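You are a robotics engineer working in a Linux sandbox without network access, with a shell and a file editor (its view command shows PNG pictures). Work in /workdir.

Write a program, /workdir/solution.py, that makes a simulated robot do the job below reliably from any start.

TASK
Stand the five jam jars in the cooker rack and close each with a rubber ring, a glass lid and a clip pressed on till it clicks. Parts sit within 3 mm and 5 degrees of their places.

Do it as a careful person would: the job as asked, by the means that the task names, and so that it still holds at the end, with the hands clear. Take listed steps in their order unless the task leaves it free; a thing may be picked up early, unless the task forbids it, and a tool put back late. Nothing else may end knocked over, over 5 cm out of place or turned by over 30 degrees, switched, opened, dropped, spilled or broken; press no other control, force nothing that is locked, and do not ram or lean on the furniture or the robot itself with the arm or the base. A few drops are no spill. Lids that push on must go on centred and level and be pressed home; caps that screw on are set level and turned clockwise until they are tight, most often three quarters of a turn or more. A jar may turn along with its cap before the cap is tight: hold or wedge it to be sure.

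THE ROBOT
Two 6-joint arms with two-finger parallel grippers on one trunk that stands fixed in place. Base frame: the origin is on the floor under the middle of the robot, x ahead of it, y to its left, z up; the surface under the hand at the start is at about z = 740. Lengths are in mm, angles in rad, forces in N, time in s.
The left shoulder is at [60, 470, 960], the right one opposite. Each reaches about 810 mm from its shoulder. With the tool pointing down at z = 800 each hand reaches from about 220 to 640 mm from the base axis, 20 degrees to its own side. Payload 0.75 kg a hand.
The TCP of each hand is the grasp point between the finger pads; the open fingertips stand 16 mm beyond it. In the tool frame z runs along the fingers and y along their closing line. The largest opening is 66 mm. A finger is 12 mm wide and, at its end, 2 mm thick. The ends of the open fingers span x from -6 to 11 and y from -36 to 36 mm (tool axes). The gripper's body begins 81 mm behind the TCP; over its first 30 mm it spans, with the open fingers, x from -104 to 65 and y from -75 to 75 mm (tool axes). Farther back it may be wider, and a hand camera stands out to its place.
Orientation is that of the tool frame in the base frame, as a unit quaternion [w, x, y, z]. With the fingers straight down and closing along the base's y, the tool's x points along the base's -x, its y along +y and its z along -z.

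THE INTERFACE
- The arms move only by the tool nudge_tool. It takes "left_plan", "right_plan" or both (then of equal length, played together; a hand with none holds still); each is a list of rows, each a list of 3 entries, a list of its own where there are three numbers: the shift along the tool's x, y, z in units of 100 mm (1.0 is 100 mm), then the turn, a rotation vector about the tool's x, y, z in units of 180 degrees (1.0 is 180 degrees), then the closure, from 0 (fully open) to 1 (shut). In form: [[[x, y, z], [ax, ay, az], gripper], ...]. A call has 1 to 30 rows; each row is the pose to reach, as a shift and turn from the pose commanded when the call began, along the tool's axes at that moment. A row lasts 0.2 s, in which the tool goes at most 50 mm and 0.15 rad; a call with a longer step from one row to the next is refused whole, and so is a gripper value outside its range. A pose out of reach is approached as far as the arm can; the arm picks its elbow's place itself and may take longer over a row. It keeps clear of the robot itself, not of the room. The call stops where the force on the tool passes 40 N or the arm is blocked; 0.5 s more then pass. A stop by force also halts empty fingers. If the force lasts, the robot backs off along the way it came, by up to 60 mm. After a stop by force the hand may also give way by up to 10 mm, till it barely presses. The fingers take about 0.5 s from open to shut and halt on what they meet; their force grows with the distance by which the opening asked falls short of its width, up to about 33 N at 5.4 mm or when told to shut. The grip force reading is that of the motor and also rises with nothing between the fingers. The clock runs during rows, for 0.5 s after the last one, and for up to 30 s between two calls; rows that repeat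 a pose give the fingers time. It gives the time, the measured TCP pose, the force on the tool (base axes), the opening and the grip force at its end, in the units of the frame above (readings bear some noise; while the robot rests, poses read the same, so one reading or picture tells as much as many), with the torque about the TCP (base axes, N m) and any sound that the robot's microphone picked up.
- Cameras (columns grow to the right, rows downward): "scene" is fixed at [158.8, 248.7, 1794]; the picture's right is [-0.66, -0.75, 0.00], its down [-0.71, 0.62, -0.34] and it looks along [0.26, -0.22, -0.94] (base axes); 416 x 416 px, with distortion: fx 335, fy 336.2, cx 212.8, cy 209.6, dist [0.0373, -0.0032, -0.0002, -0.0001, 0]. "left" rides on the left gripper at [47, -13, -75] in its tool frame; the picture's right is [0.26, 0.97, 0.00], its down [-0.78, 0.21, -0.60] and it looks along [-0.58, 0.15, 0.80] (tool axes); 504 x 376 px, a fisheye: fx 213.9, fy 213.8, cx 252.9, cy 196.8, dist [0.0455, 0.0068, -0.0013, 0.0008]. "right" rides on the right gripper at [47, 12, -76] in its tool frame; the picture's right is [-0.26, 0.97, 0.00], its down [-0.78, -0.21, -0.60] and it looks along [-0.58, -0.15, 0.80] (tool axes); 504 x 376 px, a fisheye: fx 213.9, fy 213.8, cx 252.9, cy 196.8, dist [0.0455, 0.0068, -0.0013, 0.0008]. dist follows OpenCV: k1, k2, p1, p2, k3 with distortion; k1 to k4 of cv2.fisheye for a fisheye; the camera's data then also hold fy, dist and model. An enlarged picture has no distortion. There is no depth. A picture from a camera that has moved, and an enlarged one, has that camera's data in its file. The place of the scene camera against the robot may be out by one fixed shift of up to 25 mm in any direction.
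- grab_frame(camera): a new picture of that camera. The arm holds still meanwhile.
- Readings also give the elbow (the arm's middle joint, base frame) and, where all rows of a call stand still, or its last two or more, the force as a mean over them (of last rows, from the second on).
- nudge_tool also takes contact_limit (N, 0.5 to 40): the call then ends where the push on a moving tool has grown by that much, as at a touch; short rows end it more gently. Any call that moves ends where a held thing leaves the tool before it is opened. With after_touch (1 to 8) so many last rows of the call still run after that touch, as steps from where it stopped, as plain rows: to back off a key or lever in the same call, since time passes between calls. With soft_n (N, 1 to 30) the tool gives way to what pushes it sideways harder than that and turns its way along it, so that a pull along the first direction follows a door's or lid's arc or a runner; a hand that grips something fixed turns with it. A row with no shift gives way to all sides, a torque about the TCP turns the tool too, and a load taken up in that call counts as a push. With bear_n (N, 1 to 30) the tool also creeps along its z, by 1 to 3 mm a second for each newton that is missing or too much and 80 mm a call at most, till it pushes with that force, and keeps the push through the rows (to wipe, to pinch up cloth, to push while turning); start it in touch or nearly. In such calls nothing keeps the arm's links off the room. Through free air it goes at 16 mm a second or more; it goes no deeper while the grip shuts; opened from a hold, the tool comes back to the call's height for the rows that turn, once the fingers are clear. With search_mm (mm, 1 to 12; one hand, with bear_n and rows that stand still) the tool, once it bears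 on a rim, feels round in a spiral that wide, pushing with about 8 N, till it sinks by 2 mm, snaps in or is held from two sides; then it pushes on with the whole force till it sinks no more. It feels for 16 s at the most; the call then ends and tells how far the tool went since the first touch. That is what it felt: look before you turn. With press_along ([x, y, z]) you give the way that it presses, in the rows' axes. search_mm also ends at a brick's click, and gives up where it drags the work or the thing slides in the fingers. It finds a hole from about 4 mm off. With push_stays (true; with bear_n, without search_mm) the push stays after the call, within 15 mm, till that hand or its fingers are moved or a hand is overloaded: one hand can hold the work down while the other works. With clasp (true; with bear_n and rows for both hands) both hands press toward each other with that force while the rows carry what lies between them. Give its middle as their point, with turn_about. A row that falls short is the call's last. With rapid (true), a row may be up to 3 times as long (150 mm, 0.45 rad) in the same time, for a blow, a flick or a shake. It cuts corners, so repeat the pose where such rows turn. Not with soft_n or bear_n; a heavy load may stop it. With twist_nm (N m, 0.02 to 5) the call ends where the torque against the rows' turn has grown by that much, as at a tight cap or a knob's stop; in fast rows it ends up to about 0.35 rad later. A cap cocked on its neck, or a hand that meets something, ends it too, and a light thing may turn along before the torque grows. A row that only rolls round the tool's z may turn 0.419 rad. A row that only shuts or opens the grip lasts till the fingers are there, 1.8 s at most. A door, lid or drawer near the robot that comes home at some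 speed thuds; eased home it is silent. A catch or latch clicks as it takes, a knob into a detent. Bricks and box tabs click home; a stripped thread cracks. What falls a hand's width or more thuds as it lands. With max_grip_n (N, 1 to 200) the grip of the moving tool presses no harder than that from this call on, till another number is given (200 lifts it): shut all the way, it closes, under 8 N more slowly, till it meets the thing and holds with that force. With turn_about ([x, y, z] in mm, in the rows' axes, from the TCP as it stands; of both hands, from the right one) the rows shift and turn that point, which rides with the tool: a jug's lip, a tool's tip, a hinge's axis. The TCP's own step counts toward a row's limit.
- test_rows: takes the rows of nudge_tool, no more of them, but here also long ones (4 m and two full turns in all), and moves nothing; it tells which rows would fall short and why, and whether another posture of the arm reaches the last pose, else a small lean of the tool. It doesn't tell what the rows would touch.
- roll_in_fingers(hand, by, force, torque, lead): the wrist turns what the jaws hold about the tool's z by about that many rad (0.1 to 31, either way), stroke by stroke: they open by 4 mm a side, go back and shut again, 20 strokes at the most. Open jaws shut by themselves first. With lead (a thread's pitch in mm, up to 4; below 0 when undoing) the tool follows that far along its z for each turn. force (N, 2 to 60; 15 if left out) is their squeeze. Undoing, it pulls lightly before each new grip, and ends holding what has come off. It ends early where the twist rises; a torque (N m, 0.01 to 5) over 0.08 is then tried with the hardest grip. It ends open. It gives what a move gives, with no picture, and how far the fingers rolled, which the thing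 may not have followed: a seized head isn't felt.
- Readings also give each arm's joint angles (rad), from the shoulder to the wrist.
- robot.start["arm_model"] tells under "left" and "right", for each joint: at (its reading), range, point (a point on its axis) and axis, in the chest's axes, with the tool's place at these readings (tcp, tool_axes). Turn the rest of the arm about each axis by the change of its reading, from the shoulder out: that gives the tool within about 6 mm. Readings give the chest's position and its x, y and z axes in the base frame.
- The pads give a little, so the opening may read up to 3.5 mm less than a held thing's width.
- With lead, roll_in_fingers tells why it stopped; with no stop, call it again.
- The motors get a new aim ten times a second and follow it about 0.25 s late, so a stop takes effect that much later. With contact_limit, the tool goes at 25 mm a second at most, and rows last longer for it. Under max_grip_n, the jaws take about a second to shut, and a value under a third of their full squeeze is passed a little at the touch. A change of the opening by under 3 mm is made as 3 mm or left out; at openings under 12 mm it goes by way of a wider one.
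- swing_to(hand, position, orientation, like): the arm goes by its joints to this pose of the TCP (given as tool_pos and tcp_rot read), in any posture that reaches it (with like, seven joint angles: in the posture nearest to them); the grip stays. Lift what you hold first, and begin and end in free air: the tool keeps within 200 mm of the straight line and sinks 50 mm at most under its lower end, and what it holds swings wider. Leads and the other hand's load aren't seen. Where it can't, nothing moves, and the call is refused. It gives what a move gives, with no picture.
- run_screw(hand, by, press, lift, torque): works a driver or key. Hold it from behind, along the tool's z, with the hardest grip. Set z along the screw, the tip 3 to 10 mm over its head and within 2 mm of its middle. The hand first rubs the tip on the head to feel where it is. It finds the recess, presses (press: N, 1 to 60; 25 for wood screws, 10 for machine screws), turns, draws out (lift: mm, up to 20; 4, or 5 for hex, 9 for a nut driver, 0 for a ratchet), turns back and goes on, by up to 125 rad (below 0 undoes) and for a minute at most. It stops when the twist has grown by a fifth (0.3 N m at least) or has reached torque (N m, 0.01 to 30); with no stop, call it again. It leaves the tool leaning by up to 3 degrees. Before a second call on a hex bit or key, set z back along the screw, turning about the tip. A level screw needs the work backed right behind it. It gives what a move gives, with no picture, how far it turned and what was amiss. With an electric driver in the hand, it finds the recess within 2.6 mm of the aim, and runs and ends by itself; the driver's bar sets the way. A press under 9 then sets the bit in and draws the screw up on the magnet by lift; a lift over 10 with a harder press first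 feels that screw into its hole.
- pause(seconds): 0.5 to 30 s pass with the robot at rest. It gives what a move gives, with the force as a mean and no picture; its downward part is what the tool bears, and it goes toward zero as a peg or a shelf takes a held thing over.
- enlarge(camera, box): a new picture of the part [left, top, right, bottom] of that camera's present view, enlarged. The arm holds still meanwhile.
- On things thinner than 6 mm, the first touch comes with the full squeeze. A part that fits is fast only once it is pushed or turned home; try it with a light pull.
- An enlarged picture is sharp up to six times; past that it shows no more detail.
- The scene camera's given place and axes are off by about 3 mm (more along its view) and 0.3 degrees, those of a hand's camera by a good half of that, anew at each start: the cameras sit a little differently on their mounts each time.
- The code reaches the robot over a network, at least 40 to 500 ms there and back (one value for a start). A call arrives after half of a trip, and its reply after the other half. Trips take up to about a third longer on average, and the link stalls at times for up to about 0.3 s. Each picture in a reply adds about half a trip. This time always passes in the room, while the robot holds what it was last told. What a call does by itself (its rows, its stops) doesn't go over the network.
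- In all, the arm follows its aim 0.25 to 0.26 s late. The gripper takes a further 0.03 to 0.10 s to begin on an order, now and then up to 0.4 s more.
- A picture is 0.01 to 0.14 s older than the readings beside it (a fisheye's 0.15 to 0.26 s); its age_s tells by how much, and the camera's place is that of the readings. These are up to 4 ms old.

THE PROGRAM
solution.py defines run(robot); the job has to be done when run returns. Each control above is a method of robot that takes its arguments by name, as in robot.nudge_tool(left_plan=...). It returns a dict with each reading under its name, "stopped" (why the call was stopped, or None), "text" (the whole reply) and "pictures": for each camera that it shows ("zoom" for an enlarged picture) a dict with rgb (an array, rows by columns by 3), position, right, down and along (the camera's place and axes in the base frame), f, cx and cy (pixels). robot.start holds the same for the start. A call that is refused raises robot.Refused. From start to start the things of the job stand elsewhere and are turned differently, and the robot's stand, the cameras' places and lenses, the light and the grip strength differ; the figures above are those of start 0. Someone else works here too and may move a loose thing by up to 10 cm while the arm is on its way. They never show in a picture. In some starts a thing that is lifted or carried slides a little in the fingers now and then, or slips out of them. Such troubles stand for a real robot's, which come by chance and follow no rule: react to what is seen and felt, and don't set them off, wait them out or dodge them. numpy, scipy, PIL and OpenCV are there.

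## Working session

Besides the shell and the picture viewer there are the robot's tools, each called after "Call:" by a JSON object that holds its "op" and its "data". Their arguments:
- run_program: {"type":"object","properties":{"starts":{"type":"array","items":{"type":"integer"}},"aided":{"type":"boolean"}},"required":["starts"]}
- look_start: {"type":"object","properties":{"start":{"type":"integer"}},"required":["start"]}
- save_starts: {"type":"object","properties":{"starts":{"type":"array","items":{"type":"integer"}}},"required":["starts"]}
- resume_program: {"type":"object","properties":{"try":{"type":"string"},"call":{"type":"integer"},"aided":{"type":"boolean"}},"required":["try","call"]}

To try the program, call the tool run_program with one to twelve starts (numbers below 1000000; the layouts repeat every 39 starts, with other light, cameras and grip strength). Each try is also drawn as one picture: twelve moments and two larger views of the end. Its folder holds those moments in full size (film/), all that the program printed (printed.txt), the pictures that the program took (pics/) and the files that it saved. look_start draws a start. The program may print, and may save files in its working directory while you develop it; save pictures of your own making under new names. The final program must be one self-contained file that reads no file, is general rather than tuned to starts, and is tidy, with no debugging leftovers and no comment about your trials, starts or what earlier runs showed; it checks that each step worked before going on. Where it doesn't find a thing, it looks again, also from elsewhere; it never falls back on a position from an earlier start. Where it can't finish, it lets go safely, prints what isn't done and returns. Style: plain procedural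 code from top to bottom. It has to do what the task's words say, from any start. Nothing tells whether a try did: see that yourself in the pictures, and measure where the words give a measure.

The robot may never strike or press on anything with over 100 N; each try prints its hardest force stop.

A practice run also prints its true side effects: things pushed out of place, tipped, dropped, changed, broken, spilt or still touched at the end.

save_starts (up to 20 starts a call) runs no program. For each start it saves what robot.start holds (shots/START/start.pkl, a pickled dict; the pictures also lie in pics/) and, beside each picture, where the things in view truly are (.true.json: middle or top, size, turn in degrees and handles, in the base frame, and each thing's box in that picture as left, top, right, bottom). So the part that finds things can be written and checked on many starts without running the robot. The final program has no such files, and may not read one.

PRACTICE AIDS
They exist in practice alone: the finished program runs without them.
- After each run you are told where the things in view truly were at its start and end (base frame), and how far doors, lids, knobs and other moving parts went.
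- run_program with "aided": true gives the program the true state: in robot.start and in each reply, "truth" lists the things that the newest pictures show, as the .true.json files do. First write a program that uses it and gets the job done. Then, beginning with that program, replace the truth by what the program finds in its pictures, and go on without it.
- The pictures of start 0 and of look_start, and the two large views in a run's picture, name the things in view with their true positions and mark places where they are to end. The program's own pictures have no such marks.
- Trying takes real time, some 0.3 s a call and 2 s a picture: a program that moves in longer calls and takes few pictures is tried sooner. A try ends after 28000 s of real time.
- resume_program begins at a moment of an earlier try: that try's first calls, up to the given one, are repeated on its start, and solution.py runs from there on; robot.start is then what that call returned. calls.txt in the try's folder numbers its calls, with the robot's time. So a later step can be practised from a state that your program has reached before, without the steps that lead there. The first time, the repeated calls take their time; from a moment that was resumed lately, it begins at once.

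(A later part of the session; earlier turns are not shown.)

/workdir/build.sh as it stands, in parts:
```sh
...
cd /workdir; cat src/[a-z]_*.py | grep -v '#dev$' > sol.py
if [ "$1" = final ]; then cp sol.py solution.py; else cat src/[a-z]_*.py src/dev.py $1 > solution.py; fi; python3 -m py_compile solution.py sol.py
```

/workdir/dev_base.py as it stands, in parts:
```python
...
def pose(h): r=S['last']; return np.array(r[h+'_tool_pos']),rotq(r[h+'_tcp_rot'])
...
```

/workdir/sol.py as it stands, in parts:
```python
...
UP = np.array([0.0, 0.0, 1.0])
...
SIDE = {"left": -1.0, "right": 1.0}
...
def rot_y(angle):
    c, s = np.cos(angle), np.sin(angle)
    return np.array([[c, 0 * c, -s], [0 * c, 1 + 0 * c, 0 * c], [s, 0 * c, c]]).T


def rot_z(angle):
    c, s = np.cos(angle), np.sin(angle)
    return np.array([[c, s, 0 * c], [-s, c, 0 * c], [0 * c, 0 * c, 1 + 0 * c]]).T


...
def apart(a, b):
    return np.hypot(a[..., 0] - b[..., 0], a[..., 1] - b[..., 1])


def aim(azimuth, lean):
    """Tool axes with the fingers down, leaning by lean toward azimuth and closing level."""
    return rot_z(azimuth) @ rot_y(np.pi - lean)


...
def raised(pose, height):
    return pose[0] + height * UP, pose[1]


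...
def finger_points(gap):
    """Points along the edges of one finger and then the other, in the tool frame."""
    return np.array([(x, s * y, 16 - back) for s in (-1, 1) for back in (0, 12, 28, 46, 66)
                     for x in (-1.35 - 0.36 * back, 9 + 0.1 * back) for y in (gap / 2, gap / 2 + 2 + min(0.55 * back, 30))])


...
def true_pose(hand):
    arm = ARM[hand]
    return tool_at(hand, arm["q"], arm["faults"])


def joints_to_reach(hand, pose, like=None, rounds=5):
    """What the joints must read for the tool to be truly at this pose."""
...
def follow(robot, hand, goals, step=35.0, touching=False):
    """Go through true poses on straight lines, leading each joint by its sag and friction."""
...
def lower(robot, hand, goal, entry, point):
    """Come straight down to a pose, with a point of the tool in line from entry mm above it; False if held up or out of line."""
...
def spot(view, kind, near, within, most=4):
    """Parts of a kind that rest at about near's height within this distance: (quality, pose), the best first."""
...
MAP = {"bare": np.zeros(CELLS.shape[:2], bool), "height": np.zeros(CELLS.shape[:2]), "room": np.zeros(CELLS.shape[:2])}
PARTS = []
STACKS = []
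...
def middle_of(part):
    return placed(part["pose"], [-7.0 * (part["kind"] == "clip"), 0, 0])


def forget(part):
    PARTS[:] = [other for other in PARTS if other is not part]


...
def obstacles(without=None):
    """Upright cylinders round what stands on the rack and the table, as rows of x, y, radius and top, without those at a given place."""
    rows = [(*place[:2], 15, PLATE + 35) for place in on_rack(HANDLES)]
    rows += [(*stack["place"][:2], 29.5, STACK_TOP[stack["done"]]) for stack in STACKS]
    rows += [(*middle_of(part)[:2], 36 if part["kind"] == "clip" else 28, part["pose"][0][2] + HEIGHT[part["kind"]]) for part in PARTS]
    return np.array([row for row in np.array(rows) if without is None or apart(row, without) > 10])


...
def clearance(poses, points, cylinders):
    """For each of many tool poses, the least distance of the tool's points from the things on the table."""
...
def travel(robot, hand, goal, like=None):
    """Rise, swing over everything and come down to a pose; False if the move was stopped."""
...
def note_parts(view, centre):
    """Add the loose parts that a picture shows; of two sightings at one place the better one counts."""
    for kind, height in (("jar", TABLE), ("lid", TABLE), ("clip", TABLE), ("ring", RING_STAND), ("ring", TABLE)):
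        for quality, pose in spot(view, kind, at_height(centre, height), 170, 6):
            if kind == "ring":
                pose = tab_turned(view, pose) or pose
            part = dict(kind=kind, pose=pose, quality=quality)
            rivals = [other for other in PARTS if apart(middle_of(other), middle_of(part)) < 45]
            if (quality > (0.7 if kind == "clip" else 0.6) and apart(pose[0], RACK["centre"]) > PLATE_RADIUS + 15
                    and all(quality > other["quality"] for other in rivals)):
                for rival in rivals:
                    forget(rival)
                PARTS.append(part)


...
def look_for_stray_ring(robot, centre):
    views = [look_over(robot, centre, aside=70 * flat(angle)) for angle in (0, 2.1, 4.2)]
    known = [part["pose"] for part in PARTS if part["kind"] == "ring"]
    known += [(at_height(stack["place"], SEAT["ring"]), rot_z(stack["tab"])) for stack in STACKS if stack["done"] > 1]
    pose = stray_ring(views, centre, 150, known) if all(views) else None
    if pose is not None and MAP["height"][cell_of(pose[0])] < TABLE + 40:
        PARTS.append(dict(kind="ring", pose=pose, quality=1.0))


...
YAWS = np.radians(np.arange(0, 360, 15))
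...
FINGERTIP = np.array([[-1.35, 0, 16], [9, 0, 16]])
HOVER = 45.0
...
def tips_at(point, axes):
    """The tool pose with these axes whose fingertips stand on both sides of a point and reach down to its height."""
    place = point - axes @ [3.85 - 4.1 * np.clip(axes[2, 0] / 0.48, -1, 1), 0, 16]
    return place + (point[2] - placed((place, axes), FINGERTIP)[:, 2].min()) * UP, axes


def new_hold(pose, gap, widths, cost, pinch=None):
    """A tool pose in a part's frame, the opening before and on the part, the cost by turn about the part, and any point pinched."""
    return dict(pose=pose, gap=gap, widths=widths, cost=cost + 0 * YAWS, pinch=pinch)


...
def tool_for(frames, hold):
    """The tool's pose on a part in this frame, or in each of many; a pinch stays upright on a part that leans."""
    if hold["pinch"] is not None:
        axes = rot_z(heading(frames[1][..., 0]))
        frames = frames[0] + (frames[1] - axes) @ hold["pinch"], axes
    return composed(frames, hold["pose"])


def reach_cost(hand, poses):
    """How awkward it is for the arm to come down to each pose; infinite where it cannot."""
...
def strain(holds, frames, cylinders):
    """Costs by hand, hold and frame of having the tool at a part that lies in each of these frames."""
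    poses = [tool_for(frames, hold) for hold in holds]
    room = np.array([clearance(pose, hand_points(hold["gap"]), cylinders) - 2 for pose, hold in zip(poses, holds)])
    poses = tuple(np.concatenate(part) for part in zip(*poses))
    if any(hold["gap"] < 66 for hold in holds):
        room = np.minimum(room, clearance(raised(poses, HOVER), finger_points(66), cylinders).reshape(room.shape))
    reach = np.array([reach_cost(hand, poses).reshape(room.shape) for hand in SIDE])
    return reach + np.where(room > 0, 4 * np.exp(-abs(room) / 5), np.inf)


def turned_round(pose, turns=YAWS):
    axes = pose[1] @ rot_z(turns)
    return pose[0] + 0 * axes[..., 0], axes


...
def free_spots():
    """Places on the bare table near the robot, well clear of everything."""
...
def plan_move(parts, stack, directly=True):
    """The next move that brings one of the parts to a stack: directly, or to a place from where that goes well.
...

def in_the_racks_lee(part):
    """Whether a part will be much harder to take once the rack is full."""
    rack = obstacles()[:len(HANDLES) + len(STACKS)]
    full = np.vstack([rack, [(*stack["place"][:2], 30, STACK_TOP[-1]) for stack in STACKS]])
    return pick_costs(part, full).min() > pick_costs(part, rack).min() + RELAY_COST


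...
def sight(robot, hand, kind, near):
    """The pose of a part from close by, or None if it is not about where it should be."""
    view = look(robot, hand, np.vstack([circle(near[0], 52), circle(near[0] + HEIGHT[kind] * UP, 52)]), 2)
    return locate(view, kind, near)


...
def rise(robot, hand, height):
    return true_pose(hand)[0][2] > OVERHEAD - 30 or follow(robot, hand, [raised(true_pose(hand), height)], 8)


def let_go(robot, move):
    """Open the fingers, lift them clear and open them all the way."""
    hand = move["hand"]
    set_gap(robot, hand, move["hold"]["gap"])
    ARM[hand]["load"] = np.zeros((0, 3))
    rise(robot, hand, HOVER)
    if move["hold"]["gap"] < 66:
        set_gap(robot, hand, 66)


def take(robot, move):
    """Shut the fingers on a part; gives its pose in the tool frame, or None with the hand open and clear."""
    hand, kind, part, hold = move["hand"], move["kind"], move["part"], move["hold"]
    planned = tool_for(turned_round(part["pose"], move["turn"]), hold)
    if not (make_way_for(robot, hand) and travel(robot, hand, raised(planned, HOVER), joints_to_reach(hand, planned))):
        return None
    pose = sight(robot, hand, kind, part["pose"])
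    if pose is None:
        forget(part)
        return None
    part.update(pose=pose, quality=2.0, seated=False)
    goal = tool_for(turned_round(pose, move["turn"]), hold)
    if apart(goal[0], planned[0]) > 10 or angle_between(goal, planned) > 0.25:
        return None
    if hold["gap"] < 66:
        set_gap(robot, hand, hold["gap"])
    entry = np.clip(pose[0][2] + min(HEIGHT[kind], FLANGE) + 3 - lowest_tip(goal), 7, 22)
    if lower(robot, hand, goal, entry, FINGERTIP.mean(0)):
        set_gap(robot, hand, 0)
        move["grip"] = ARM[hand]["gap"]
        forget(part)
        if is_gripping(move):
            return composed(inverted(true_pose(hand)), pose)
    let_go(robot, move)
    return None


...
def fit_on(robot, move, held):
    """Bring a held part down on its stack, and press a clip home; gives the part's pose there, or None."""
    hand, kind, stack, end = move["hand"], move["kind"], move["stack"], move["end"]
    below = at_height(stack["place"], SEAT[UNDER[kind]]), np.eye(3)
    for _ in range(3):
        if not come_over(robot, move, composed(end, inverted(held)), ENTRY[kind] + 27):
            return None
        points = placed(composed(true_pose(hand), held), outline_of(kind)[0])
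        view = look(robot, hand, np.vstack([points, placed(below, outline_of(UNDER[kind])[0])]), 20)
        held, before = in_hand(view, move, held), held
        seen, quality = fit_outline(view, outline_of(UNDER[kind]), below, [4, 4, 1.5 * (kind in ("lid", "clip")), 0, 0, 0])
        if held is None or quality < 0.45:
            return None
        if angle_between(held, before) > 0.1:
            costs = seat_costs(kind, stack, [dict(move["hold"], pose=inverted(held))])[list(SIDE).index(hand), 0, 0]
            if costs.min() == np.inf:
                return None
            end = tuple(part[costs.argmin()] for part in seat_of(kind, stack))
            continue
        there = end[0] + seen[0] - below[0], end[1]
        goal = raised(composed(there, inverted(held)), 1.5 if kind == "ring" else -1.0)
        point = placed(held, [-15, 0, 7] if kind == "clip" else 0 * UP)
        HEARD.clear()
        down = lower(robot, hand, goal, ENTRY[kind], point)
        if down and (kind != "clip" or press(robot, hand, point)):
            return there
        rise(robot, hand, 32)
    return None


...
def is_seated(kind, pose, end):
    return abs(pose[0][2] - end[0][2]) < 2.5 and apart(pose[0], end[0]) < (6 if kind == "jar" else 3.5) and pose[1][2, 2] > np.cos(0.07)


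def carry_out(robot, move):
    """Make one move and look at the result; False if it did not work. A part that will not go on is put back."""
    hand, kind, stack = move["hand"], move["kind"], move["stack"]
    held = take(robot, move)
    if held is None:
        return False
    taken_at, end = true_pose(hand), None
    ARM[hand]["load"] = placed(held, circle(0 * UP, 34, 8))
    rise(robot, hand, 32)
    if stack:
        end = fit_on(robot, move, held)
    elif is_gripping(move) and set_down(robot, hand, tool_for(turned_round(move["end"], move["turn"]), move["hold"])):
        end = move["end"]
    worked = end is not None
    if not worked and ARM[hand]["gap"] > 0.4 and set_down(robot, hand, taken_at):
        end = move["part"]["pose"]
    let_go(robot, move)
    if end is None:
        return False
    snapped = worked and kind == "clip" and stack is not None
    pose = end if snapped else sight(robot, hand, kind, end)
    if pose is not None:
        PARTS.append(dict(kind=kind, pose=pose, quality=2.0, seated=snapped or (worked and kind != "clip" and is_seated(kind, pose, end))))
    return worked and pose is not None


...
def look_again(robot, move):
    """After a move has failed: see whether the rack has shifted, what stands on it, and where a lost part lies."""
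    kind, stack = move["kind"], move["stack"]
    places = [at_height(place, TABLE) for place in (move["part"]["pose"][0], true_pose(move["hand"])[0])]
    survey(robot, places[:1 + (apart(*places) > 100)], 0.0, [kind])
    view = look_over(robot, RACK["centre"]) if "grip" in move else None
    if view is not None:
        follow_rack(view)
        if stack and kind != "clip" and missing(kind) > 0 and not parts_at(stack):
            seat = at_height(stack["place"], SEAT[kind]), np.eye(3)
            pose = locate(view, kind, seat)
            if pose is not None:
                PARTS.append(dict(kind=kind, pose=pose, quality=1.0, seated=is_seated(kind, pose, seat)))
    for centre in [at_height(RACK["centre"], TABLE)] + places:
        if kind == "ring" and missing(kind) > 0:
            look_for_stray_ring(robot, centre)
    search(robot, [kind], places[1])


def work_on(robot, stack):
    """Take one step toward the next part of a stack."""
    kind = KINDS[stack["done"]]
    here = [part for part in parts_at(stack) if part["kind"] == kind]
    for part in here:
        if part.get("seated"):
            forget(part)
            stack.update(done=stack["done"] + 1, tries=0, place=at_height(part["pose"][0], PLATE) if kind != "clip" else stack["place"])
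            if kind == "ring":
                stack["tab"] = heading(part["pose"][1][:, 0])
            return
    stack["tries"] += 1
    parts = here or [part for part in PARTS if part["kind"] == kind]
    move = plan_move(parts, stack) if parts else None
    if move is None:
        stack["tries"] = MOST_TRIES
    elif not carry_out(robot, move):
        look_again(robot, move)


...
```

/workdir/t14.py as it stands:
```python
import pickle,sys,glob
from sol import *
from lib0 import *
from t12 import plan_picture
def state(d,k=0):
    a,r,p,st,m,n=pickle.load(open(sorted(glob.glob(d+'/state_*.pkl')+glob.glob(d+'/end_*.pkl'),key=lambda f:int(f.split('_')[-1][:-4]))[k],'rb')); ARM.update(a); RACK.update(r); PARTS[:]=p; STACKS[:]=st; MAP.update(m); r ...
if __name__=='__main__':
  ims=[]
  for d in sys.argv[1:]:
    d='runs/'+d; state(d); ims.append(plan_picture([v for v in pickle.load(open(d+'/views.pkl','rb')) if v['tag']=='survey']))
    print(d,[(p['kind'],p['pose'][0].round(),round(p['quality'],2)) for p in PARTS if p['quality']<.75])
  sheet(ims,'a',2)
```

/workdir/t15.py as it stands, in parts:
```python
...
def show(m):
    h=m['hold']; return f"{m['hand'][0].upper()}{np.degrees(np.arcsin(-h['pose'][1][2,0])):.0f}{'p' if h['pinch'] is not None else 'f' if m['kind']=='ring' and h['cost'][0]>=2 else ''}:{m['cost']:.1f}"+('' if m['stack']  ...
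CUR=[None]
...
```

```bash
cd /workdir && python3 - <<'E'
p='src/e_plan.py'; s=open(p).read()
s=s.replace('''    if any(hold["gap"] < 66 for hold in holds):
        room = np.minimum(room, clearance(raised(poses, HOVER), finger_points(66), cylinders).reshape(room.shape))
    reach = np.array([reach_cost(hand, poses).reshape(room.shape) for hand in SIDE])
''','''    reach = np.array([reach_cost(hand, poses).reshape(room.shape) for hand in SIDE])
    if any(hold["gap"] < 66 for hold in holds):
        reach += 2.0 * (clearance(raised(poses, HOVER), finger_points(66), cylinders).reshape(room.shape) < 3)
''')
s=s.replace('''def turned_round(''','''def hover_over(pose):
    """The lowest of a few heights over a pose at which the fingers can be wide open."""
    heights = HOVER + np.arange(0, 80, 15)
    room = clearance((pose[0] + np.outer(heights, UP), pose[1]), finger_points(66), obstacles())
    return heights[np.argmax(np.r_[room[:-1], np.inf] > 3)]


def turned_round(''')
s=s.replace('''def in_the_racks_lee(''','''def plan_flip(part):
    """The move that rights a lid lying on its back: it is swung well past its edge and let go close over a free spot."""
    hold = new_hold(tips_at(2 * UP, aim(0.0, np.radians(-40))), 66, (52, 58), 0.0)
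    frames = [(place + 42 * UP, rot_z(YAWS) @ rot_y(np.radians(-115))) for place in free_spots()]
    picks = strain([hold], turned_round(part["pose"]), obstacles(middle_of(part)))[:, 0]
    ends = np.array([strain([hold], at, obstacles())[:, 0] for at in frames]).reshape(-1, 2, 24)
    totals = picks[:, :, None] + ends[:, :, None]
    if not np.isfinite(totals).any():
        return None
    e, h, o, y = np.unravel_index(totals.argmin(), totals.shape)
    return dict(cost=totals.min(), part=part, kind="lid", hand=list(SIDE)[h], hold=hold, turn=YAWS[o], stack=None,
                end=turned_round((frames[e][0], frames[e][1][y]), -YAWS[o]))


def in_the_racks_lee(''')
open(p,'w').write(s)

p='src/f_job.py'; s=open(p).read()
s=s.replace('''    rise(robot, hand, HOVER)
    if move["hold"]["gap"] < 66:''','''    rise(robot, hand, hover_over(true_pose(hand)))
    if move["hold"]["gap"] < 66:''')
s=s.replace('''travel(robot, hand, raised(planned, HOVER), joints_to_reach(hand, planned))''','''travel(robot, hand, raised(planned, hover_over(planned)), joints_to_reach(hand, planned))''')
s=s.replace('''    if lower(robot, hand, goal, entry, FINGERTIP.mean(0)):
        set_gap''','''    if lower(robot, hand, goal, entry, FINGERTIP.mean(0)):
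        if apart(true_pose(hand)[0], goal[0]) > 2.5:
            follow(robot, hand, [goal], 4, touching=True)
        set_gap''')
s=s.replace('if held is None or quality < 0.45:','if held is None or quality < 0.3:')
s=s.replace('''            return there
        rise(robot, hand, 32)''','''            return there
        move["part"]["misfits"] += 1
        rise(robot, hand, 32)''')
s=s.replace('''    pose = end if snapped else sight(robot, hand, kind, end)
    if pose is not None:
        PARTS.append(dict(kind=kind, pose=pose, quality=2.0, seated=snapped or (worked and kind != "clip" and is_seated(kind, pose, end))))
''','''    pose = end if snapped else None if end[1][2, 2] < 0 else sight(robot, hand, kind, end)
    if pose is not None:
        seated = snapped or (worked and kind != "clip" and is_seated(kind, pose, end))
        remember(kind, pose, 2.0, seated, move["part"]["misfits"] + (worked and not seated))
''')
s=s.replace('''PARTS.append(dict(kind=kind, pose=pose, quality=1.0, seated=is_seated(kind, pose, seat)))''','''remember(kind, pose, 1.0, is_seated(kind, pose, seat))''')
s=s.replace('part.get("seated")','part["seated"]')
s=s.replace('''    move = plan_move(parts, stack) if parts else None
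''','''    upturned = [part for part in parts if kind == "lid" and part["misfits"] >= 3]
    move = plan_flip(upturned[0]) if upturned else plan_move(parts, stack) if parts else None
''')
open(p,'w').write(s)

p='src/d_world.py'; s=open(p).read()
s=s.replace('''def forget(part):''','''def remember(kind, pose, quality, seated=False, misfits=0):
    """Note a part, how surely it was seen, whether it sits in its place, and how often it would not go on."""
    PARTS.append(dict(kind=kind, pose=pose, quality=quality, seated=seated, misfits=misfits))


def forget(part):''')
s=s.replace('''            part = dict(kind=kind, pose=pose, quality=quality)
            rivals = [other for other in PARTS if apart(middle_of(other), middle_of(part)) < 45]''','''            rivals = [other for other in PARTS if apart(middle_of(other), middle_of(dict(kind=kind, pose=pose))) < 45]''')
s=s.replace('''                PARTS.append(part)''','''                remember(kind, pose, quality)''')
s=s.replace('''PARTS.append(dict(kind="ring", pose=pose, quality=1.0))''','''remember("ring", pose, 1.0)''')
open(p,'w').write(s)
s=open('t14.py').read()
s=s.replace("MAP.update(m); return n","MAP.update(m); [(q.setdefault('misfits',0),q.setdefault('seated',False)) for q in PARTS]; return n")
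open('t14.py','w').write(s)
s=open('src/dev.py').read()
s=s.replace("STACKS[:]=st; MAP.update(m)","STACKS[:]=st; MAP.update(m); [(q.setdefault('misfits',0),q.setdefault('seated',False)) for q in PARTS]")
open('src/dev.py','w').write(s)
E
./build.sh exp/full.py; cat > t32.py <<'E'
from sol import *
from t14 import state
from t15 import show,CUR
np.set_printoptions(precision=1,suppress=True,linewidth=200)
state('runs/026_start4',-1)
for st in STACKS: st.update(done=min(st['done'],2),tries=0)
p=[p for p in PARTS if p['kind']=='ring'][0]; CUR[0]=STACKS[3]
m=plan_move([p],STACKS[3]); print(show(m),hover_over(tool_for(turned_round(p['pose'],m['turn']),m['hold'])))
for d in (0,1,2,3,4,5):
    state(f'runs/026_start{d}',2); o=[]
    for p in PARTS:
        if p['kind']=='lid': m=plan_flip(p); o.append(m and show(m))
    print(o)
E
OMP_NUM_THREADS=1 python3 t32.py; ls runs/026_start1/*.pkl
```

```text
R48p:12.6>(330,-240) 60.0
['R-40:1.1>(370,-140)', 'R-40:0.7>(370,-140)', 'R-40:0.7>(370,-140)', 'R-40:0.6>(370,-140)', 'R-40:0.6>(370,-140)']
['R-40:3.3>(350,220)', 'R-40:3.3>(350,220)', 'R-40:3.1>(350,220)', 'R-40:3.2>(350,220)', 'R-40:3.0>(350,220)']
['R-40:1.0>(390,-380)', 'R-40:0.7>(390,-380)', 'R-40:0.7>(390,-380)', 'L-40:1.3>(510,380)', 'R-40:0.8>(390,-380)']
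['R-40:1.0>(330,-60)', 'R-40:0.8>(330,-60)', 'R-40:0.4>(330,-60)', 'R-40:0.2>(330,-60)', 'R-40:0.4>(330,-60)']
['L-40:4.2>(510,140)', 'R-40:5.6>(250,-100)', 'R-40:5.6>(250,-100)', 'R-40:4.9>(250,-100)', 'R-40:5.0>(250,-100)']
['R-40:1.6>(350,-180)', 'R-40:1.5>(350,-180)', 'L-40:1.2>(450,340)', 'R-40:1.4>(350,-180)', 'R-40:1.2>(350,-180)']
runs/026_start1/end_1201.pkl
runs/026_start1/log.pkl
runs/026_start1/state_135.pkl
runs/026_start1/state_296.pkl
runs/026_start1/state_462.pkl
runs/026_start1/views.pkl
```

Call:
{"op": "run_program", "data": {"starts": [1,4,8,9,10,11,12,13,14,15,16,17]}}

```text
start 1: the program ran to its end; ended at 1121 s after 799 calls; force stops 0; side effects: none; picture: runs/027_start1/film.png
truly, at the start (base frame, mm): cooker rack middle [514.0, -61.0, 761.0], turned 180.0 degrees; jam jar middle [466.0, 303.0, 773.0], turned 131.0 degrees; rubber ring middle [587.0, -242.0, 761.0], turned -66.0 degrees; glass lid middle [377.0, -224.0, 745.0], turned -100.0 degrees; jam jar middle [553.0, 202.0, 773.0], turned -1.0 degrees; rubber ring middle [593.0, -324.0, 761.0], turned -121.0 degrees; glass lid middle [428.0, -300.0, 745.0], turned -90.0 degrees; jam jar middle [538.0, 426.0, 773.0], turned 166.0 degrees; rubber ring middle [599.0, -413.0, 761.0], turned -81.0 degrees; glass lid middle [400.0, -421.0, 745.0], turned -74.0 degrees; jam jar middle [324.0, 123.0, 773.0], turned 61.0 degrees; rubber ring middle [512.0, -292.0, 761.0], turned -46.0 degrees; glass lid middle [271.0, -198.0, 745.0], turned 56.0 degrees; jam jar middle [368.0, 249.0, 773.0], turned 90.0 degrees; rubber ring middle [517.0, -374.0, 761.0], turned -101.0 degrees; glass lid middle [311.0, -433.0, 745.0], turned -8.0 degrees
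truly, at the end (base frame, mm): cooker rack middle [514.0, -61.0, 761.0], turned 180.0 degrees; jam jar middle [441.0, -86.0, 781.0], turned -18.0 degrees; rubber ring middle [560.0, -3.0, 809.0], turned -29.0 degrees; glass lid middle [589.0, -83.0, 816.0], turned 155.0 degrees; jam jar middle [515.0, -135.0, 781.0], turned -17.0 degrees; rubber ring middle [586.0, -86.0, 809.0], turned -44.0 degrees; glass lid middle [561.0, 1.0, 816.0], turned -179.0 degrees; jam jar middle [470.0, -1.0, 781.0], turned 76.0 degrees; rubber ring middle [516.0, -138.0, 809.0], turned 3.0 degrees; glass lid middle [470.0, -1.0, 816.0], turned -149.0 degrees; jam jar middle [589.0, -84.0, 781.0], turned 30.0 degrees; rubber ring middle [437.0, -87.0, 809.0], turned -73.0 degrees; glass lid middle [440.0, -86.0, 816.0], turned -112.0 degrees; jam jar middle [562.0, 1.0, 781.0], turned -30.0 degrees; rubber ring middle [469.0, -4.0, 809.0], turned -27.0 degrees; glass lid middle [516.0, -134.0, 816.0], turned -130.0 degrees

start 4: the program ran to its end; ended at 1221 s after 868 calls; force stops 0; side effects: none; picture: runs/027_start4/film.png
truly, at the start (base frame, mm): cooker rack middle [421.0, -34.0, 761.0], turned -91.0 degrees; jam jar middle [532.0, 322.0, 773.0], turned -83.0 degrees; rubber ring middle [547.0, -236.0, 761.0], turned -78.0 degrees; glass lid middle [337.0, -213.0, 745.0], turned -17.0 degrees; jam jar middle [377.0, 153.0, 773.0], turned 150.0 degrees; rubber ring middle [535.0, -318.0, 761.0], turned -133.0 degrees; glass lid middle [340.0, -374.0, 745.0], turned 145.0 degrees; jam jar middle [707.0, 208.0, 773.0], turned -93.0 degrees; rubber ring middle [522.0, -405.0, 761.0], turned -93.0 degrees; glass lid middle [244.0, -325.0,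 745.0], turned 100.0 degrees; jam jar middle [446.0, 311.0, 773.0], turned 64.0 degrees; rubber ring middle [463.0, -269.0, 761.0], turned -58.0 degrees; glass lid middle [231.0, -50.0, 745.0], turned -28.0 degrees; jam jar middle [648.0, 327.0, 773.0], turned -87.0 degrees; rubber ring middle [450.0, -350.0, 761.0], turned -113.0 degrees; glass lid middle [254.0, -176.0, 745.0], turned -9.0 degrees
truly, at the end (base frame, mm): cooker rack middle [422.0, -34.0, 761.0], turned -91.0 degrees; jam jar middle [361.0, -79.0, 781.0], turned -158.0 degrees; rubber ring middle [358.0, -81.0, 809.0], turned -70.0 degrees; glass lid middle [362.0, 12.0, 816.0], turned 74.0 degrees; jam jar middle [499.0, -37.0, 781.0], turned 15.0 degrees; rubber ring middle [446.0, 35.0, 809.0], turned -55.0 degrees; glass lid middle [499.0, -37.0, 816.0], turned -49.0 degrees; jam jar middle [362.0, 13.0, 781.0], turned 147.0 degrees; rubber ring middle [358.0, 13.0, 809.0], turned -86.0 degrees; glass lid middle [362.0, -80.0, 816.0], turned -95.0 degrees; jam jar middle [448.0, 37.0, 781.0], turned -26.0 degrees; rubber ring middle [447.0, -111.0, 809.0], turned 35.0 degrees; glass lid middle [449.0, 37.0, 816.0], turned -178.0 degrees; jam jar middle [446.0, -108.0, 781.0], turned -173.0 degrees; rubber ring middle [495.0, -37.0, 809.0], turned -84.0 degrees; glass lid middle [446.0, -108.0, 816.0], turned -173.0 degrees

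start 8: the program ran to its end; ended at 1353 s after 940 calls; force stops 0; side effects: none; picture: runs/027_start8/film.png
truly, at the start (base frame, mm): cooker rack middle [543.0, -19.0, 761.0], turned -96.0 degrees; jam jar middle [770.0, 285.0, 773.0], turned -126.0 degrees; rubber ring middle [647.0, -231.0, 761.0], turned -71.0 degrees; glass lid middle [352.0, -22.0, 745.0], turned 11.0 degrees; jam jar middle [535.0, 171.0, 773.0], turned -47.0 degrees; rubber ring middle [647.0, -314.0, 761.0], turned -126.0 degrees; glass lid middle [473.0, -234.0, 745.0], turned 111.0 degrees; jam jar middle [670.0, 210.0, 773.0], turned -92.0 degrees; rubber ring middle [645.0, -402.0, 761.0], turned -86.0 degrees; glass lid middle [464.0, -358.0, 745.0], turned -89.0 degrees; jam jar middle [637.0, 312.0, 773.0], turned 171.0 degrees; rubber ring middle [569.0, -275.0, 761.0], turned -51.0 degrees; glass lid middle [371.0, -283.0, 745.0], turned -41.0 degrees; jam jar middle [313.0, 66.0, 773.0], turned -53.0 degrees; rubber ring middle [567.0, -357.0, 761.0], turned -106.0 degrees; glass lid middle [373.0, -421.0, 745.0], turned -130.0 degrees
truly, at the end (base frame, mm): cooker rack middle [543.0, -19.0, 761.0], turned -96.0 degrees; jam jar middle [489.0, 31.0, 781.0], turned -115.0 degrees; rubber ring middle [476.0, -60.0, 809.0], turned -72.0 degrees; glass lid middle [576.0, 51.0, 816.0], turned 70.0 degrees; jam jar middle [575.0, 51.0, 781.0], turned -18.0 degrees; rubber ring middle [573.0, 48.0, 809.0], turned -43.0 degrees; glass lid middle [561.0, -92.0, 816.0], turned 172.0 degrees; jam jar middle [480.0, -59.0, 781.0], turned -122.0 degrees; rubber ring middle [485.0, 32.0, 809.0], turned -101.0 degrees; glass lid middle [620.0, -29.0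, 816.0], turned -164.0 degrees; jam jar middle [620.0, -29.0, 781.0], turned -159.0 degrees; rubber ring middle [561.0, -96.0, 809.0], turned 3.0 degrees; glass lid middle [489.0, 32.0, 816.0], turned 79.0 degrees; jam jar middle [561.0, -92.0, 781.0], turned -98.0 degrees; rubber ring middle [616.0, -30.0, 809.0], turned -73.0 degrees; glass lid middle [479.0, -59.0, 816.0], turned 6.0 degrees

start 9: the program ran to its end; ended at 1463 s after 908 calls; force stops 0; side effects: none; picture: runs/027_start9/film.png
truly, at the start (base frame, mm): cooker rack middle [473.0, 123.0, 761.0], turned -89.0 degrees; jam jar middle [298.0, 482.0, 773.0], turned -42.0 degrees; rubber ring middle [605.0, -88.0, 761.0], turned -72.0 degrees; glass lid middle [306.0, 86.0, 745.0], turned -27.0 degrees; jam jar middle [600.0, 374.0, 773.0], turned -87.0 degrees; rubber ring middle [603.0, -170.0, 761.0], turned -127.0 degrees; glass lid middle [404.0, -85.0, 745.0], turned 95.0 degrees; jam jar middle [362.0, 391.0, 773.0], turned 18.0 degrees; rubber ring middle [599.0, -259.0, 761.0], turned -87.0 degrees; glass lid middle [429.0, -268.0, 745.0], turned -102.0 degrees; jam jar middle [408.0, 484.0, 773.0], turned 131.0 degrees; rubber ring middle [526.0, -129.0, 761.0], turned -52.0 degrees; glass lid middle [316.0, -66.0, 745.0], turned 3.0 degrees; jam jar middle [442.0, 326.0, 773.0], turned -88.0 degrees; rubber ring middle [522.0, -211.0, 761.0], turned -107.0 degrees; glass lid middle [338.0, -284.0, 745.0], turned 93.0 degrees
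truly, at the end (base frame, mm): cooker rack middle [473.0, 123.0, 761.0], turned -89.0 degrees; jam jar middle [413.0, 165.0, 781.0], turned 32.0 degrees; rubber ring middle [411.0, 162.0, 809.0], turned -33.0 degrees; glass lid middle [498.0, 194.0, 816.0], turned -28.0 degrees; jam jar middle [499.0, 50.0, 781.0], turned -177.0 degrees; rubber ring middle [412.0, 76.0, 809.0], turned -37.0 degrees; glass lid middle [413.0, 165.0, 816.0], turned -145.0 degrees; jam jar middle [414.0, 79.0, 781.0], turned -123.0 degrees; rubber ring middle [548.0, 123.0, 809.0], turned -96.0 degrees; glass lid middle [499.0, 50.0, 816.0], turned 153.0 degrees; jam jar middle [498.0, 194.0, 781.0], turned -5.0 degrees; rubber ring middle [497.0, 47.0, 809.0], turned -33.0 degrees; glass lid middle [552.0, 124.0, 816.0], turned 33.0 degrees; jam jar middle [551.0, 124.0, 781.0], turned -105.0 degrees; rubber ring middle [501.0, 198.0, 809.0], turned 143.0 degrees; glass lid middle [414.0, 80.0, 816.0], turned -12.0 degrees

start 10: the program ran to its end; ended at 1259 s after 783 calls; force stops 0; side effects: none; picture: runs/027_start10/film.png
truly, at the start (base frame, mm): cooker rack middle [498.0, 17.0, 761.0], turned -87.0 degrees; jam jar middle [669.0, 394.0, 773.0], turned 12.0 degrees; rubber ring middle [599.0, -178.0, 761.0], turned -66.0 degrees; glass lid middle [418.0, -164.0, 745.0], turned -80.0 degrees; jam jar middle [518.0, 404.0, 773.0], turned 88.0 degrees; rubber ring middle [605.0, -260.0, 761.0], turned -121.0 degrees; glass lid middle [427.0, -282.0, 745.0], turned -114.0 degrees; jam jar middle [489.0, 290.0, 773.0], turned 101.0 degrees; rubber ring middle [611.0, -349.0, 761.0], turned -81.0 degrees; glass lid middle [323.0, -379.0,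 745.0], turned 159.0 degrees; jam jar middle [532.0, 484.0, 773.0], turned -82.0 degrees; rubber ring middle [524.0, -228.0, 761.0], turned -46.0 degrees; glass lid middle [310.0, -84.0, 745.0], turned -17.0 degrees; jam jar middle [309.0, 337.0, 773.0], turned 170.0 degrees; rubber ring middle [529.0, -310.0, 761.0], turned -101.0 degrees; glass lid middle [325.0, -231.0, 745.0], turned -115.0 degrees
truly, at the end (base frame, mm): cooker rack middle [498.0, 17.0, 761.0], turned -87.0 degrees; jam jar middle [575.0, 19.0, 781.0], turned -48.0 degrees; glass lid middle [437.0, 58.0, 816.0], turned -6.0 degrees; jam jar middle [441.0, -32.0, 781.0], turned 5.0 degrees; rubber ring middle [517.0, 87.0, 809.0], turned -45.0 degrees; glass lid middle [576.0, 19.0, 816.0], turned 156.0 degrees; jam jar middle [528.0, -55.0, 781.0], turned -33.0 degrees; rubber ring middle [433.0, 55.0, 809.0], turned -59.0 degrees; glass lid middle [442.0, -32.0, 816.0], turned -65.0 degrees; jam jar middle [519.0, 90.0, 781.0], turned -156.0 degrees; rubber ring middle [527.0, -60.0, 809.0], turned -16.0 degrees; glass lid middle [519.0, 89.0, 816.0], turned 31.0 degrees; jam jar middle [436.0, 57.0, 781.0], turned -83.0 degrees; rubber ring middle [571.0, 18.0, 809.0], turned -62.0 degrees; glass lid middle [528.0, -55.0, 816.0], turned 140.0 degrees; jar clip middle [528.0, -55.0, 815.0], turned 15.0 degrees

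start 11: the program ran to its end; ended at 1301 s after 817 calls; force stops 0; side effects: none; picture: runs/027_start11/film.png
truly, at the start (base frame, mm): cooker rack middle [540.0, -2.0, 761.0], turned -88.0 degrees; jam jar middle [583.0, 411.0, 773.0], turned 17.0 degrees; rubber ring middle [615.0, -186.0, 761.0], turned -69.0 degrees; glass lid middle [353.0, -9.0, 745.0], turned 65.0 degrees; jam jar middle [582.0, 309.0, 773.0], turned -19.0 degrees; rubber ring middle [617.0, -268.0, 761.0], turned -124.0 degrees; glass lid middle [433.0, -176.0, 745.0], turned -94.0 degrees; jam jar middle [622.0, 192.0, 773.0], turned 131.0 degrees; rubber ring middle [617.0, -357.0, 761.0], turned -84.0 degrees; glass lid middle [338.0, -227.0, 745.0], turned -62.0 degrees; jam jar middle [482.0, 429.0, 773.0], turned -25.0 degrees; rubber ring middle [537.0, -231.0, 761.0], turned -49.0 degrees; glass lid middle [374.0, -361.0, 745.0], turned -59.0 degrees; jam jar middle [417.0, 264.0, 773.0], turned 117.0 degrees; rubber ring middle [538.0, -314.0, 761.0], turned -104.0 degrees; glass lid middle [288.0, -104.0, 745.0], turned 77.0 degrees
truly, at the end (base frame, mm): cooker rack middle [540.0, -2.0, 761.0], turned -88.0 degrees; jam jar middle [565.0, -74.0, 781.0], turned -12.0 degrees; glass lid middle [564.0, 70.0, 816.0], turned 82.0 degrees; jam jar middle [564.0, 70.0, 781.0], turned -34.0 degrees; rubber ring middle [615.0, -3.0, 809.0], turned -63.0 degrees; glass lid middle [479.0, 39.0, 816.0], turned -169.0 degrees; jam jar middle [482.0, -51.0, 781.0], turned 101.0 degrees; rubber ring middle [476.0, 38.0, 809.0], turned -62.0 degrees; glass lid middle [565.0, -74.0, 816.0], turned -166.0 degrees; jam jar middle [480.0, 40.0, 781.0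], turned -116.0 degrees; rubber ring middle [565.0, -78.0, 809.0], turned -1.0 degrees; glass lid middle [482.0, -51.0, 816.0], turned -135.0 degrees; jam jar middle [618.0, -1.0, 781.0], turned -18.0 degrees; rubber ring middle [562.0, 67.0, 809.0], turned -20.0 degrees; glass lid middle [617.0, 0.0, 816.0], turned 138.0 degrees; jar clip middle [564.0, 70.0, 815.0], turned 12.0 degrees

start 12: the program ran to its end; ended at 1578 s after 1024 calls; force stops 0; side effects: none; picture: runs/027_start12/film.png
truly, at the start (base frame, mm): cooker rack middle [541.0, 15.0, 761.0], turned -91.0 degrees; jam jar middle [764.0, 299.0, 773.0], turned -91.0 degrees; rubber ring middle [648.0, -197.0, 761.0], turned -66.0 degrees; glass lid middle [370.0, -82.0, 745.0], turned -116.0 degrees; jam jar middle [674.0, 291.0, 773.0], turned 18.0 degrees; rubber ring middle [654.0, -279.0, 761.0], turned -121.0 degrees; glass lid middle [475.0, -245.0, 745.0], turned -95.0 degrees; jam jar middle [366.0, 97.0, 773.0], turned 150.0 degrees; rubber ring middle [659.0, -367.0, 761.0], turned -81.0 degrees; glass lid middle [467.0, -331.0, 745.0], turned 4.0 degrees; jam jar middle [565.0, 344.0, 773.0], turned -41.0 degrees; rubber ring middle [573.0, -246.0, 761.0], turned -46.0 degrees; glass lid middle [385.0, -197.0, 745.0], turned -4.0 degrees; jam jar middle [425.0, 390.0, 773.0], turned -155.0 degrees; rubber ring middle [577.0, -328.0, 761.0], turned -101.0 degrees; glass lid middle [368.0, -306.0, 745.0], turned -23.0 degrees
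truly, at the end (base frame, mm): cooker rack middle [541.0, 15.0, 761.0], turned -91.0 degrees; jam jar middle [483.0, 61.0, 781.0], turned -76.0 degrees; glass lid middle [568.0, 88.0, 816.0], turned -56.0 degrees; jam jar middle [481.0, -28.0, 781.0], turned 1.0 degrees; rubber ring middle [615.0, 9.0, 809.0], turned -60.0 degrees; glass lid middle [482.0, -28.0, 816.0], turned -34.0 degrees; jam jar middle [564.0, -57.0, 781.0], turned 134.0 degrees; rubber ring middle [480.0, 59.0, 809.0], turned -61.0 degrees; glass lid middle [565.0, -57.0, 816.0], turned 124.0 degrees; jam jar middle [567.0, 87.0, 781.0], turned -41.0 degrees; glass lid middle [483.0, 61.0, 816.0], turned -94.0 degrees; jam jar middle [619.0, 12.0, 781.0], turned -81.0 degrees; rubber ring middle [567.0, 92.0, 809.0], turned 180.0 degrees; glass lid middle [619.0, 12.0, 816.0], turned -23.0 degrees; jar clip middle [483.0, 61.0, 815.0], turned 90.0 degrees; jar clip middle [774.0, 438.0, 747.0], turned 91.0 degrees
Not done: the place near x 618, y 13 lacks its clip.

start 13: the program ran to its end; ended at 1154 s after 809 calls; force stops 0; side effects: none; picture: runs/027_start13/film.png
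truly, at the start (base frame, mm): cooker rack middle [482.0, -7.0, 761.0], turned -96.0 degrees; jam jar middle [705.0, 312.0, 773.0], turned 156.0 degrees; rubber ring middle [599.0, -239.0, 761.0], turned -67.0 degrees; glass lid middle [304.0, -138.0, 745.0], turned 165.0 degrees; jam jar middle [285.0, 318.0, 773.0], turned 20.0 degrees; rubber ring middle [603.0, -321.0, 761.0], turned -122.0 degrees; glass lid middle [411.0, -245.0, 745.0], turned -52.0 degrees; jam jar middle [613.0, 405.0, 773.0], turned -18.0 degrees; rubber ring middle [606.0, -410.0, 761.0], turned -82.0 degrees; glass lid middle [407.0, -384.0, 745.0], turned 54.0 degrees; jam jar middle [376.0, 310.0, 773.0], turned 19.0 degrees; rubber ring middle [522.0, -287.0, 761.0], turned -47.0 degrees; glass lid middle [308.0, 69.0, 745.0], turned 90.0 degrees; jam jar middle [529.0, 194.0, 773.0], turned -83.0 degrees; rubber ring middle [526.0, -369.0, 761.0], turned -102.0 degrees; glass lid middle [308.0, -268.0, 745.0], turned 86.0 degrees
truly, at the end (base frame, mm): cooker rack middle [482.0, -7.0, 761.0], turned -96.0 degrees; jam jar middle [561.0, -14.0, 781.0], turned 128.0 degrees; rubber ring middle [558.0, -16.0, 809.0], turned -62.0 degrees; glass lid middle [499.0, -81.0, 816.0], turned 61.0 degrees; jam jar middle [425.0, 44.0, 781.0], turned 124.0 degrees; rubber ring middle [513.0, 59.0, 809.0], turned -33.0 degrees; glass lid middle [425.0, 43.0, 816.0], turned 55.0 degrees; jam jar middle [419.0, -46.0, 781.0], turned -63.0 degrees; rubber ring middle [498.0, -85.0, 809.0], turned -17.0 degrees; glass lid middle [562.0, -14.0, 816.0], turned -156.0 degrees; jam jar middle [499.0, -81.0, 781.0], turned 109.0 degrees; glass lid middle [515.0, 63.0, 816.0], turned -179.0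 degrees; jam jar middle [515.0, 62.0, 781.0], turned -83.0 degrees; rubber ring middle [421.0, 42.0, 809.0], turned -75.0 degrees; glass lid middle [419.0, -46.0, 816.0], turned -34.0 degrees; jar clip middle [561.0, -14.0, 815.0], turned 73.0 degrees

start 14: the program ran to its end; ended at 1258 s after 766 calls; force stops 0; side effects: none; picture: runs/027_start14/film.png
truly, at the start (base frame, mm): cooker rack middle [470.0, -30.0, 761.0], turned -90.0 degrees; jam jar middle [694.0, 210.0, 773.0], turned 96.0 degrees; rubber ring middle [593.0, -240.0, 761.0], turned -64.0 degrees; glass lid middle [316.0, -361.0, 745.0], turned -162.0 degrees; jam jar middle [591.0, 414.0, 773.0], turned 96.0 degrees; rubber ring middle [602.0, -321.0, 761.0], turned -119.0 degrees; glass lid middle [429.0, -259.0, 745.0], turned -91.0 degrees; jam jar middle [395.0, 334.0, 773.0], turned 144.0 degrees; rubber ring middle [611.0, -410.0, 761.0], turned -79.0 degrees; glass lid middle [427.0, -386.0, 745.0], turned -86.0 degrees; jam jar middle [566.0, 244.0, 773.0], turned 176.0 degrees; rubber ring middle [519.0, -292.0, 761.0], turned -44.0 degrees; glass lid middle [316.0, -453.0, 745.0], turned 78.0 degrees; jam jar middle [408.0, 236.0, 773.0], turned 43.0 degrees; rubber ring middle [527.0, -374.0, 761.0], turned -99.0 degrees; glass lid middle [319.0, -222.0, 745.0], turned 147.0 degrees
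truly, at the end (base frame, mm): cooker rack middle [470.0, -30.0, 761.0], turned -90.0 degrees; jam jar middle [411.0, 13.0, 781.0], turned 92.0 degrees; rubber ring middle [494.0, 36.0, 809.0], turned -21.0 degrees; glass lid middle [494.0, -100.0, 816.0], turned 77.0 degrees; jam jar middle [495.0, 40.0, 781.0], turned 65.0 degrees; rubber ring middle [544.0, -32.0, 809.0], turned -77.0 degrees; glass lid middle [495.0, 40.0, 816.0], turned 178.0 degrees; jam jar middle [494.0, -101.0, 781.0], turned -144.0 degrees; rubber ring middle [496.0, -104.0, 809.0], turned 26.0 degrees; glass lid middle [548.0, -31.0, 816.0], turned -160.0 degrees; jam jar middle [410.0, -77.0, 781.0], turned 161.0 degrees; rubber ring middle [589.0, -214.0, 758.0], turned -54.0 degrees; glass lid middle [316.0, -453.0, 745.0], turned 78.0 degrees; jam jar middle [548.0, -30.0, 781.0], turned 115.0 degrees; rubber ring middle [407.0, 12.0, 809.0], turned -74.0 degrees; glass lid middle [410.0, 13.0, 816.0], turned 58.0 degrees
Not done: the place near x 414, y -84 lacks its ring, lid, clip.

start 15: the program ran to its end; ended at 1193 s after 842 calls; force stops 0; side effects: none; picture: runs/027_start15/film.png
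truly, at the start (base frame, mm): cooker rack middle [470.0, -30.0, 761.0], turned -90.0 degrees; jam jar middle [586.0, 171.0, 773.0], turned 154.0 degrees; rubber ring middle [583.0, -249.0, 761.0], turned -73.0 degrees; glass lid middle [372.0, -223.0, 745.0], turned -156.0 degrees; jam jar middle [385.0, 440.0, 773.0], turned -127.0 degrees; rubber ring middle [579.0, -332.0, 761.0], turned -128.0 degrees; glass lid middle [728.0, -348.0, 745.0], turned -31.0 degrees; jam jar middle [298.0, -15.0, 773.0], turned 51.0 degrees; rubber ring middle [574.0, -420.0, 761.0], turned -88.0 degrees; glass lid middle [301.0, -107.0, 745.0], turned 167.0 degrees; jam jar middle [374.0, 304.0, 773.0], turned 37.0 degrees; rubber ring middle [502.0, -290.0, 761.0], turned -53.0 degrees; glass lid middle [369.0, -450.0, 745.0], turned 112.0 degrees; jam jar middle [639.0, 300.0, 773.0], turned -110.0 degrees; rubber ring middle [498.0, -372.0, 761.0], turned -108.0 degrees; glass lid middle [391.0, -325.0, 745.0], turned 144.0 degrees
truly, at the end (base frame, mm): cooker rack middle [470.0, -30.0, 761.0], turned -90.0 degrees; jam jar middle [409.0, -75.0, 781.0], turned 156.0 degrees; rubber ring middle [493.0, 38.0, 809.0], turned -35.0 degrees; glass lid middle [546.0, -28.0, 816.0], turned 144.0 degrees; jam jar middle [409.0, 13.0, 781.0], turned -52.0 degrees; rubber ring middle [543.0, -29.0, 809.0], turned -80.0 degrees; glass lid middle [408.0, -75.0, 816.0], turned 74.0 degrees; jam jar middle [495.0, -102.0, 781.0], turned -25.0 degrees; rubber ring middle [496.0, -105.0, 809.0], turned -7.0 degrees; glass lid middle [496.0, 41.0, 816.0], turned -148.0 degrees; jam jar middle [496.0, 41.0, 781.0], turned 96.0 degrees; rubber ring middle [408.0, -79.0, 809.0], turned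 -6.0 degrees; glass lid middle [496.0, -101.0, 816.0], turned 37.0 degrees; jam jar middle [547.0, -28.0, 781.0], turned -111.0 degrees; rubber ring middle [404.0, 13.0, 809.0], turned -74.0 degrees; glass lid middle [408.0, 13.0, 816.0], turned 65.0 degrees

start 16: the program ran to its end; ended at 1430 s after 829 calls; force stops 0; side effects: none; picture: runs/027_start16/film.png
truly, at the start (base frame, mm): cooker rack middle [487.0, -36.0, 761.0], turned 94.0 degrees; jam jar middle [476.0, 441.0, 773.0], turned 173.0 degrees; rubber ring middle [594.0, -249.0, 761.0], turned -66.0 degrees; glass lid middle [261.0, -120.0, 745.0], turned 130.0 degrees; jam jar middle [704.0, 286.0, 773.0], turned -165.0 degrees; rubber ring middle [600.0, -331.0, 761.0], turned -121.0 degrees; glass lid middle [428.0, -300.0, 745.0], turned -90.0 degrees; jam jar middle [580.0, 359.0, 773.0], turned -20.0 degrees; rubber ring middle [605.0, -419.0, 761.0], turned -81.0 degrees; glass lid middle [329.0, -339.0, 745.0], turned -98.0 degrees; jam jar middle [497.0, 226.0, 773.0], turned 43.0 degrees; rubber ring middle [519.0, -298.0, 761.0], turned -46.0 degrees; glass lid middle [313.0, -220.0, 745.0], turned -64.0 degrees; jam jar middle [605.0, 223.0, 773.0], turned -46.0 degrees; rubber ring middle [523.0, -380.0, 761.0], turned -101.0 degrees; glass lid middle [302.0, -444.0, 745.0], turned 178.0 degrees
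truly, at the end (base frame, mm): cooker rack middle [487.0, -36.0, 761.0], turned 94.0 degrees; jam jar middle [553.0, -77.0, 781.0], turned 130.0 degrees; rubber ring middle [545.0, 10.0, 809.0], turned -62.0 degrees; glass lid middle [470.0, -109.0, 816.0], turned -21.0 degrees; jam jar middle [459.0, 32.0, 781.0], turned 134.0 degrees; rubber ring middle [457.0, 28.0, 809.0], turned -31.0 degrees; glass lid middle [549.0, 12.0, 816.0], turned 43.0 degrees; jam jar middle [470.0, -108.0, 781.0], turned 25.0 degrees; rubber ring middle [550.0, -76.0, 809.0], turned -104.0 degrees; glass lid middle [554.0, -77.0, 816.0], turned 38.0 degrees; jam jar middle [414.0, -44.0, 781.0], turned 35.0 degrees; rubber ring middle [469.0, -112.0, 809.0], turned -15.0 degrees; glass lid middle [459.0, 32.0, 816.0], turned -169.0 degrees; jam jar middle [548.0, 13.0, 781.0], turned -93.0 degrees; rubber ring middle [410.0, -44.0, 809.0], turned -71.0 degrees; glass lid middle [413.0, -43.0, 816.0], turned -2.0 degrees

start 17: the program ran to its end; ended at 1525 s after 1047 calls; force stops 0; side effects: none; picture: runs/027_start17/film.png
truly, at the start (base frame, mm): cooker rack middle [445.0, -93.0, 761.0], turned -94.0 degrees; jam jar middle [410.0, 311.0, 773.0], turned -129.0 degrees; rubber ring middle [535.0, -315.0, 761.0], turned -72.0 degrees; glass lid middle [257.0, -259.0, 745.0], turned 104.0 degrees; jam jar middle [619.0, 230.0, 773.0], turned 23.0 degrees; rubber ring middle [532.0, -398.0, 761.0], turned -127.0 degrees; glass lid middle [250.0, -150.0, 745.0], turned -84.0 degrees; jam jar middle [305.0, 282.0, 773.0], turned 68.0 degrees; rubber ring middle [528.0, -486.0, 761.0], turned -87.0 degrees; glass lid middle [346.0, -389.0,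 745.0], turned -3.0 degrees; jam jar middle [500.0, 428.0, 773.0], turned -155.0 degrees; rubber ring middle [455.0, -356.0, 761.0], turned -52.0 degrees; glass lid middle [247.0, -355.0, 745.0], turned -16.0 degrees; jam jar middle [424.0, 142.0, 773.0], turned -120.0 degrees; rubber ring middle [450.0, -439.0, 761.0], turned -107.0 degrees; glass lid middle [294.0, -473.0, 745.0], turned -142.0 degrees
truly, at the end (base frame, mm): cooker rack middle [445.0, -94.0, 761.0], turned -94.0 degrees; jam jar middle [476.0, -24.0, 781.0], turned -36.0 degrees; glass lid middle [387.0, -42.0, 816.0], turned 14.0 degrees; jam jar middle [382.0, -134.0, 781.0], turned -7.0 degrees; rubber ring middle [466.0, -169.0, 809.0], turned 44.0 degrees; glass lid middle [382.0, -133.0, 816.0], turned 155.0 degrees; jam jar middle [387.0, -43.0, 781.0], turned 158.0 degrees; rubber ring middle [383.0, -42.0, 809.0], turned -94.0 degrees; glass lid middle [477.0, -24.0, 816.0], turned 153.0 degrees; jam jar middle [522.0, -102.0, 781.0], turned 152.0 degrees; rubber ring middle [378.0, -133.0, 809.0], turned 88.0 degrees; glass lid middle [463.0, -166.0, 816.0], turned -60.0 degrees; jam jar middle [463.0, -166.0, 781.0], turned -76.0 degrees; rubber ring middle [523.0, -106.0, 809.0], turned 6.0 degrees; glass lid middle [523.0, -102.0, 816.0], turned 174.0 degrees; jar clip middle [522.0, -102.0, 815.0], turned 41.0 degrees
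Not done: the place near x 386, y -21 lacks its clip.
```

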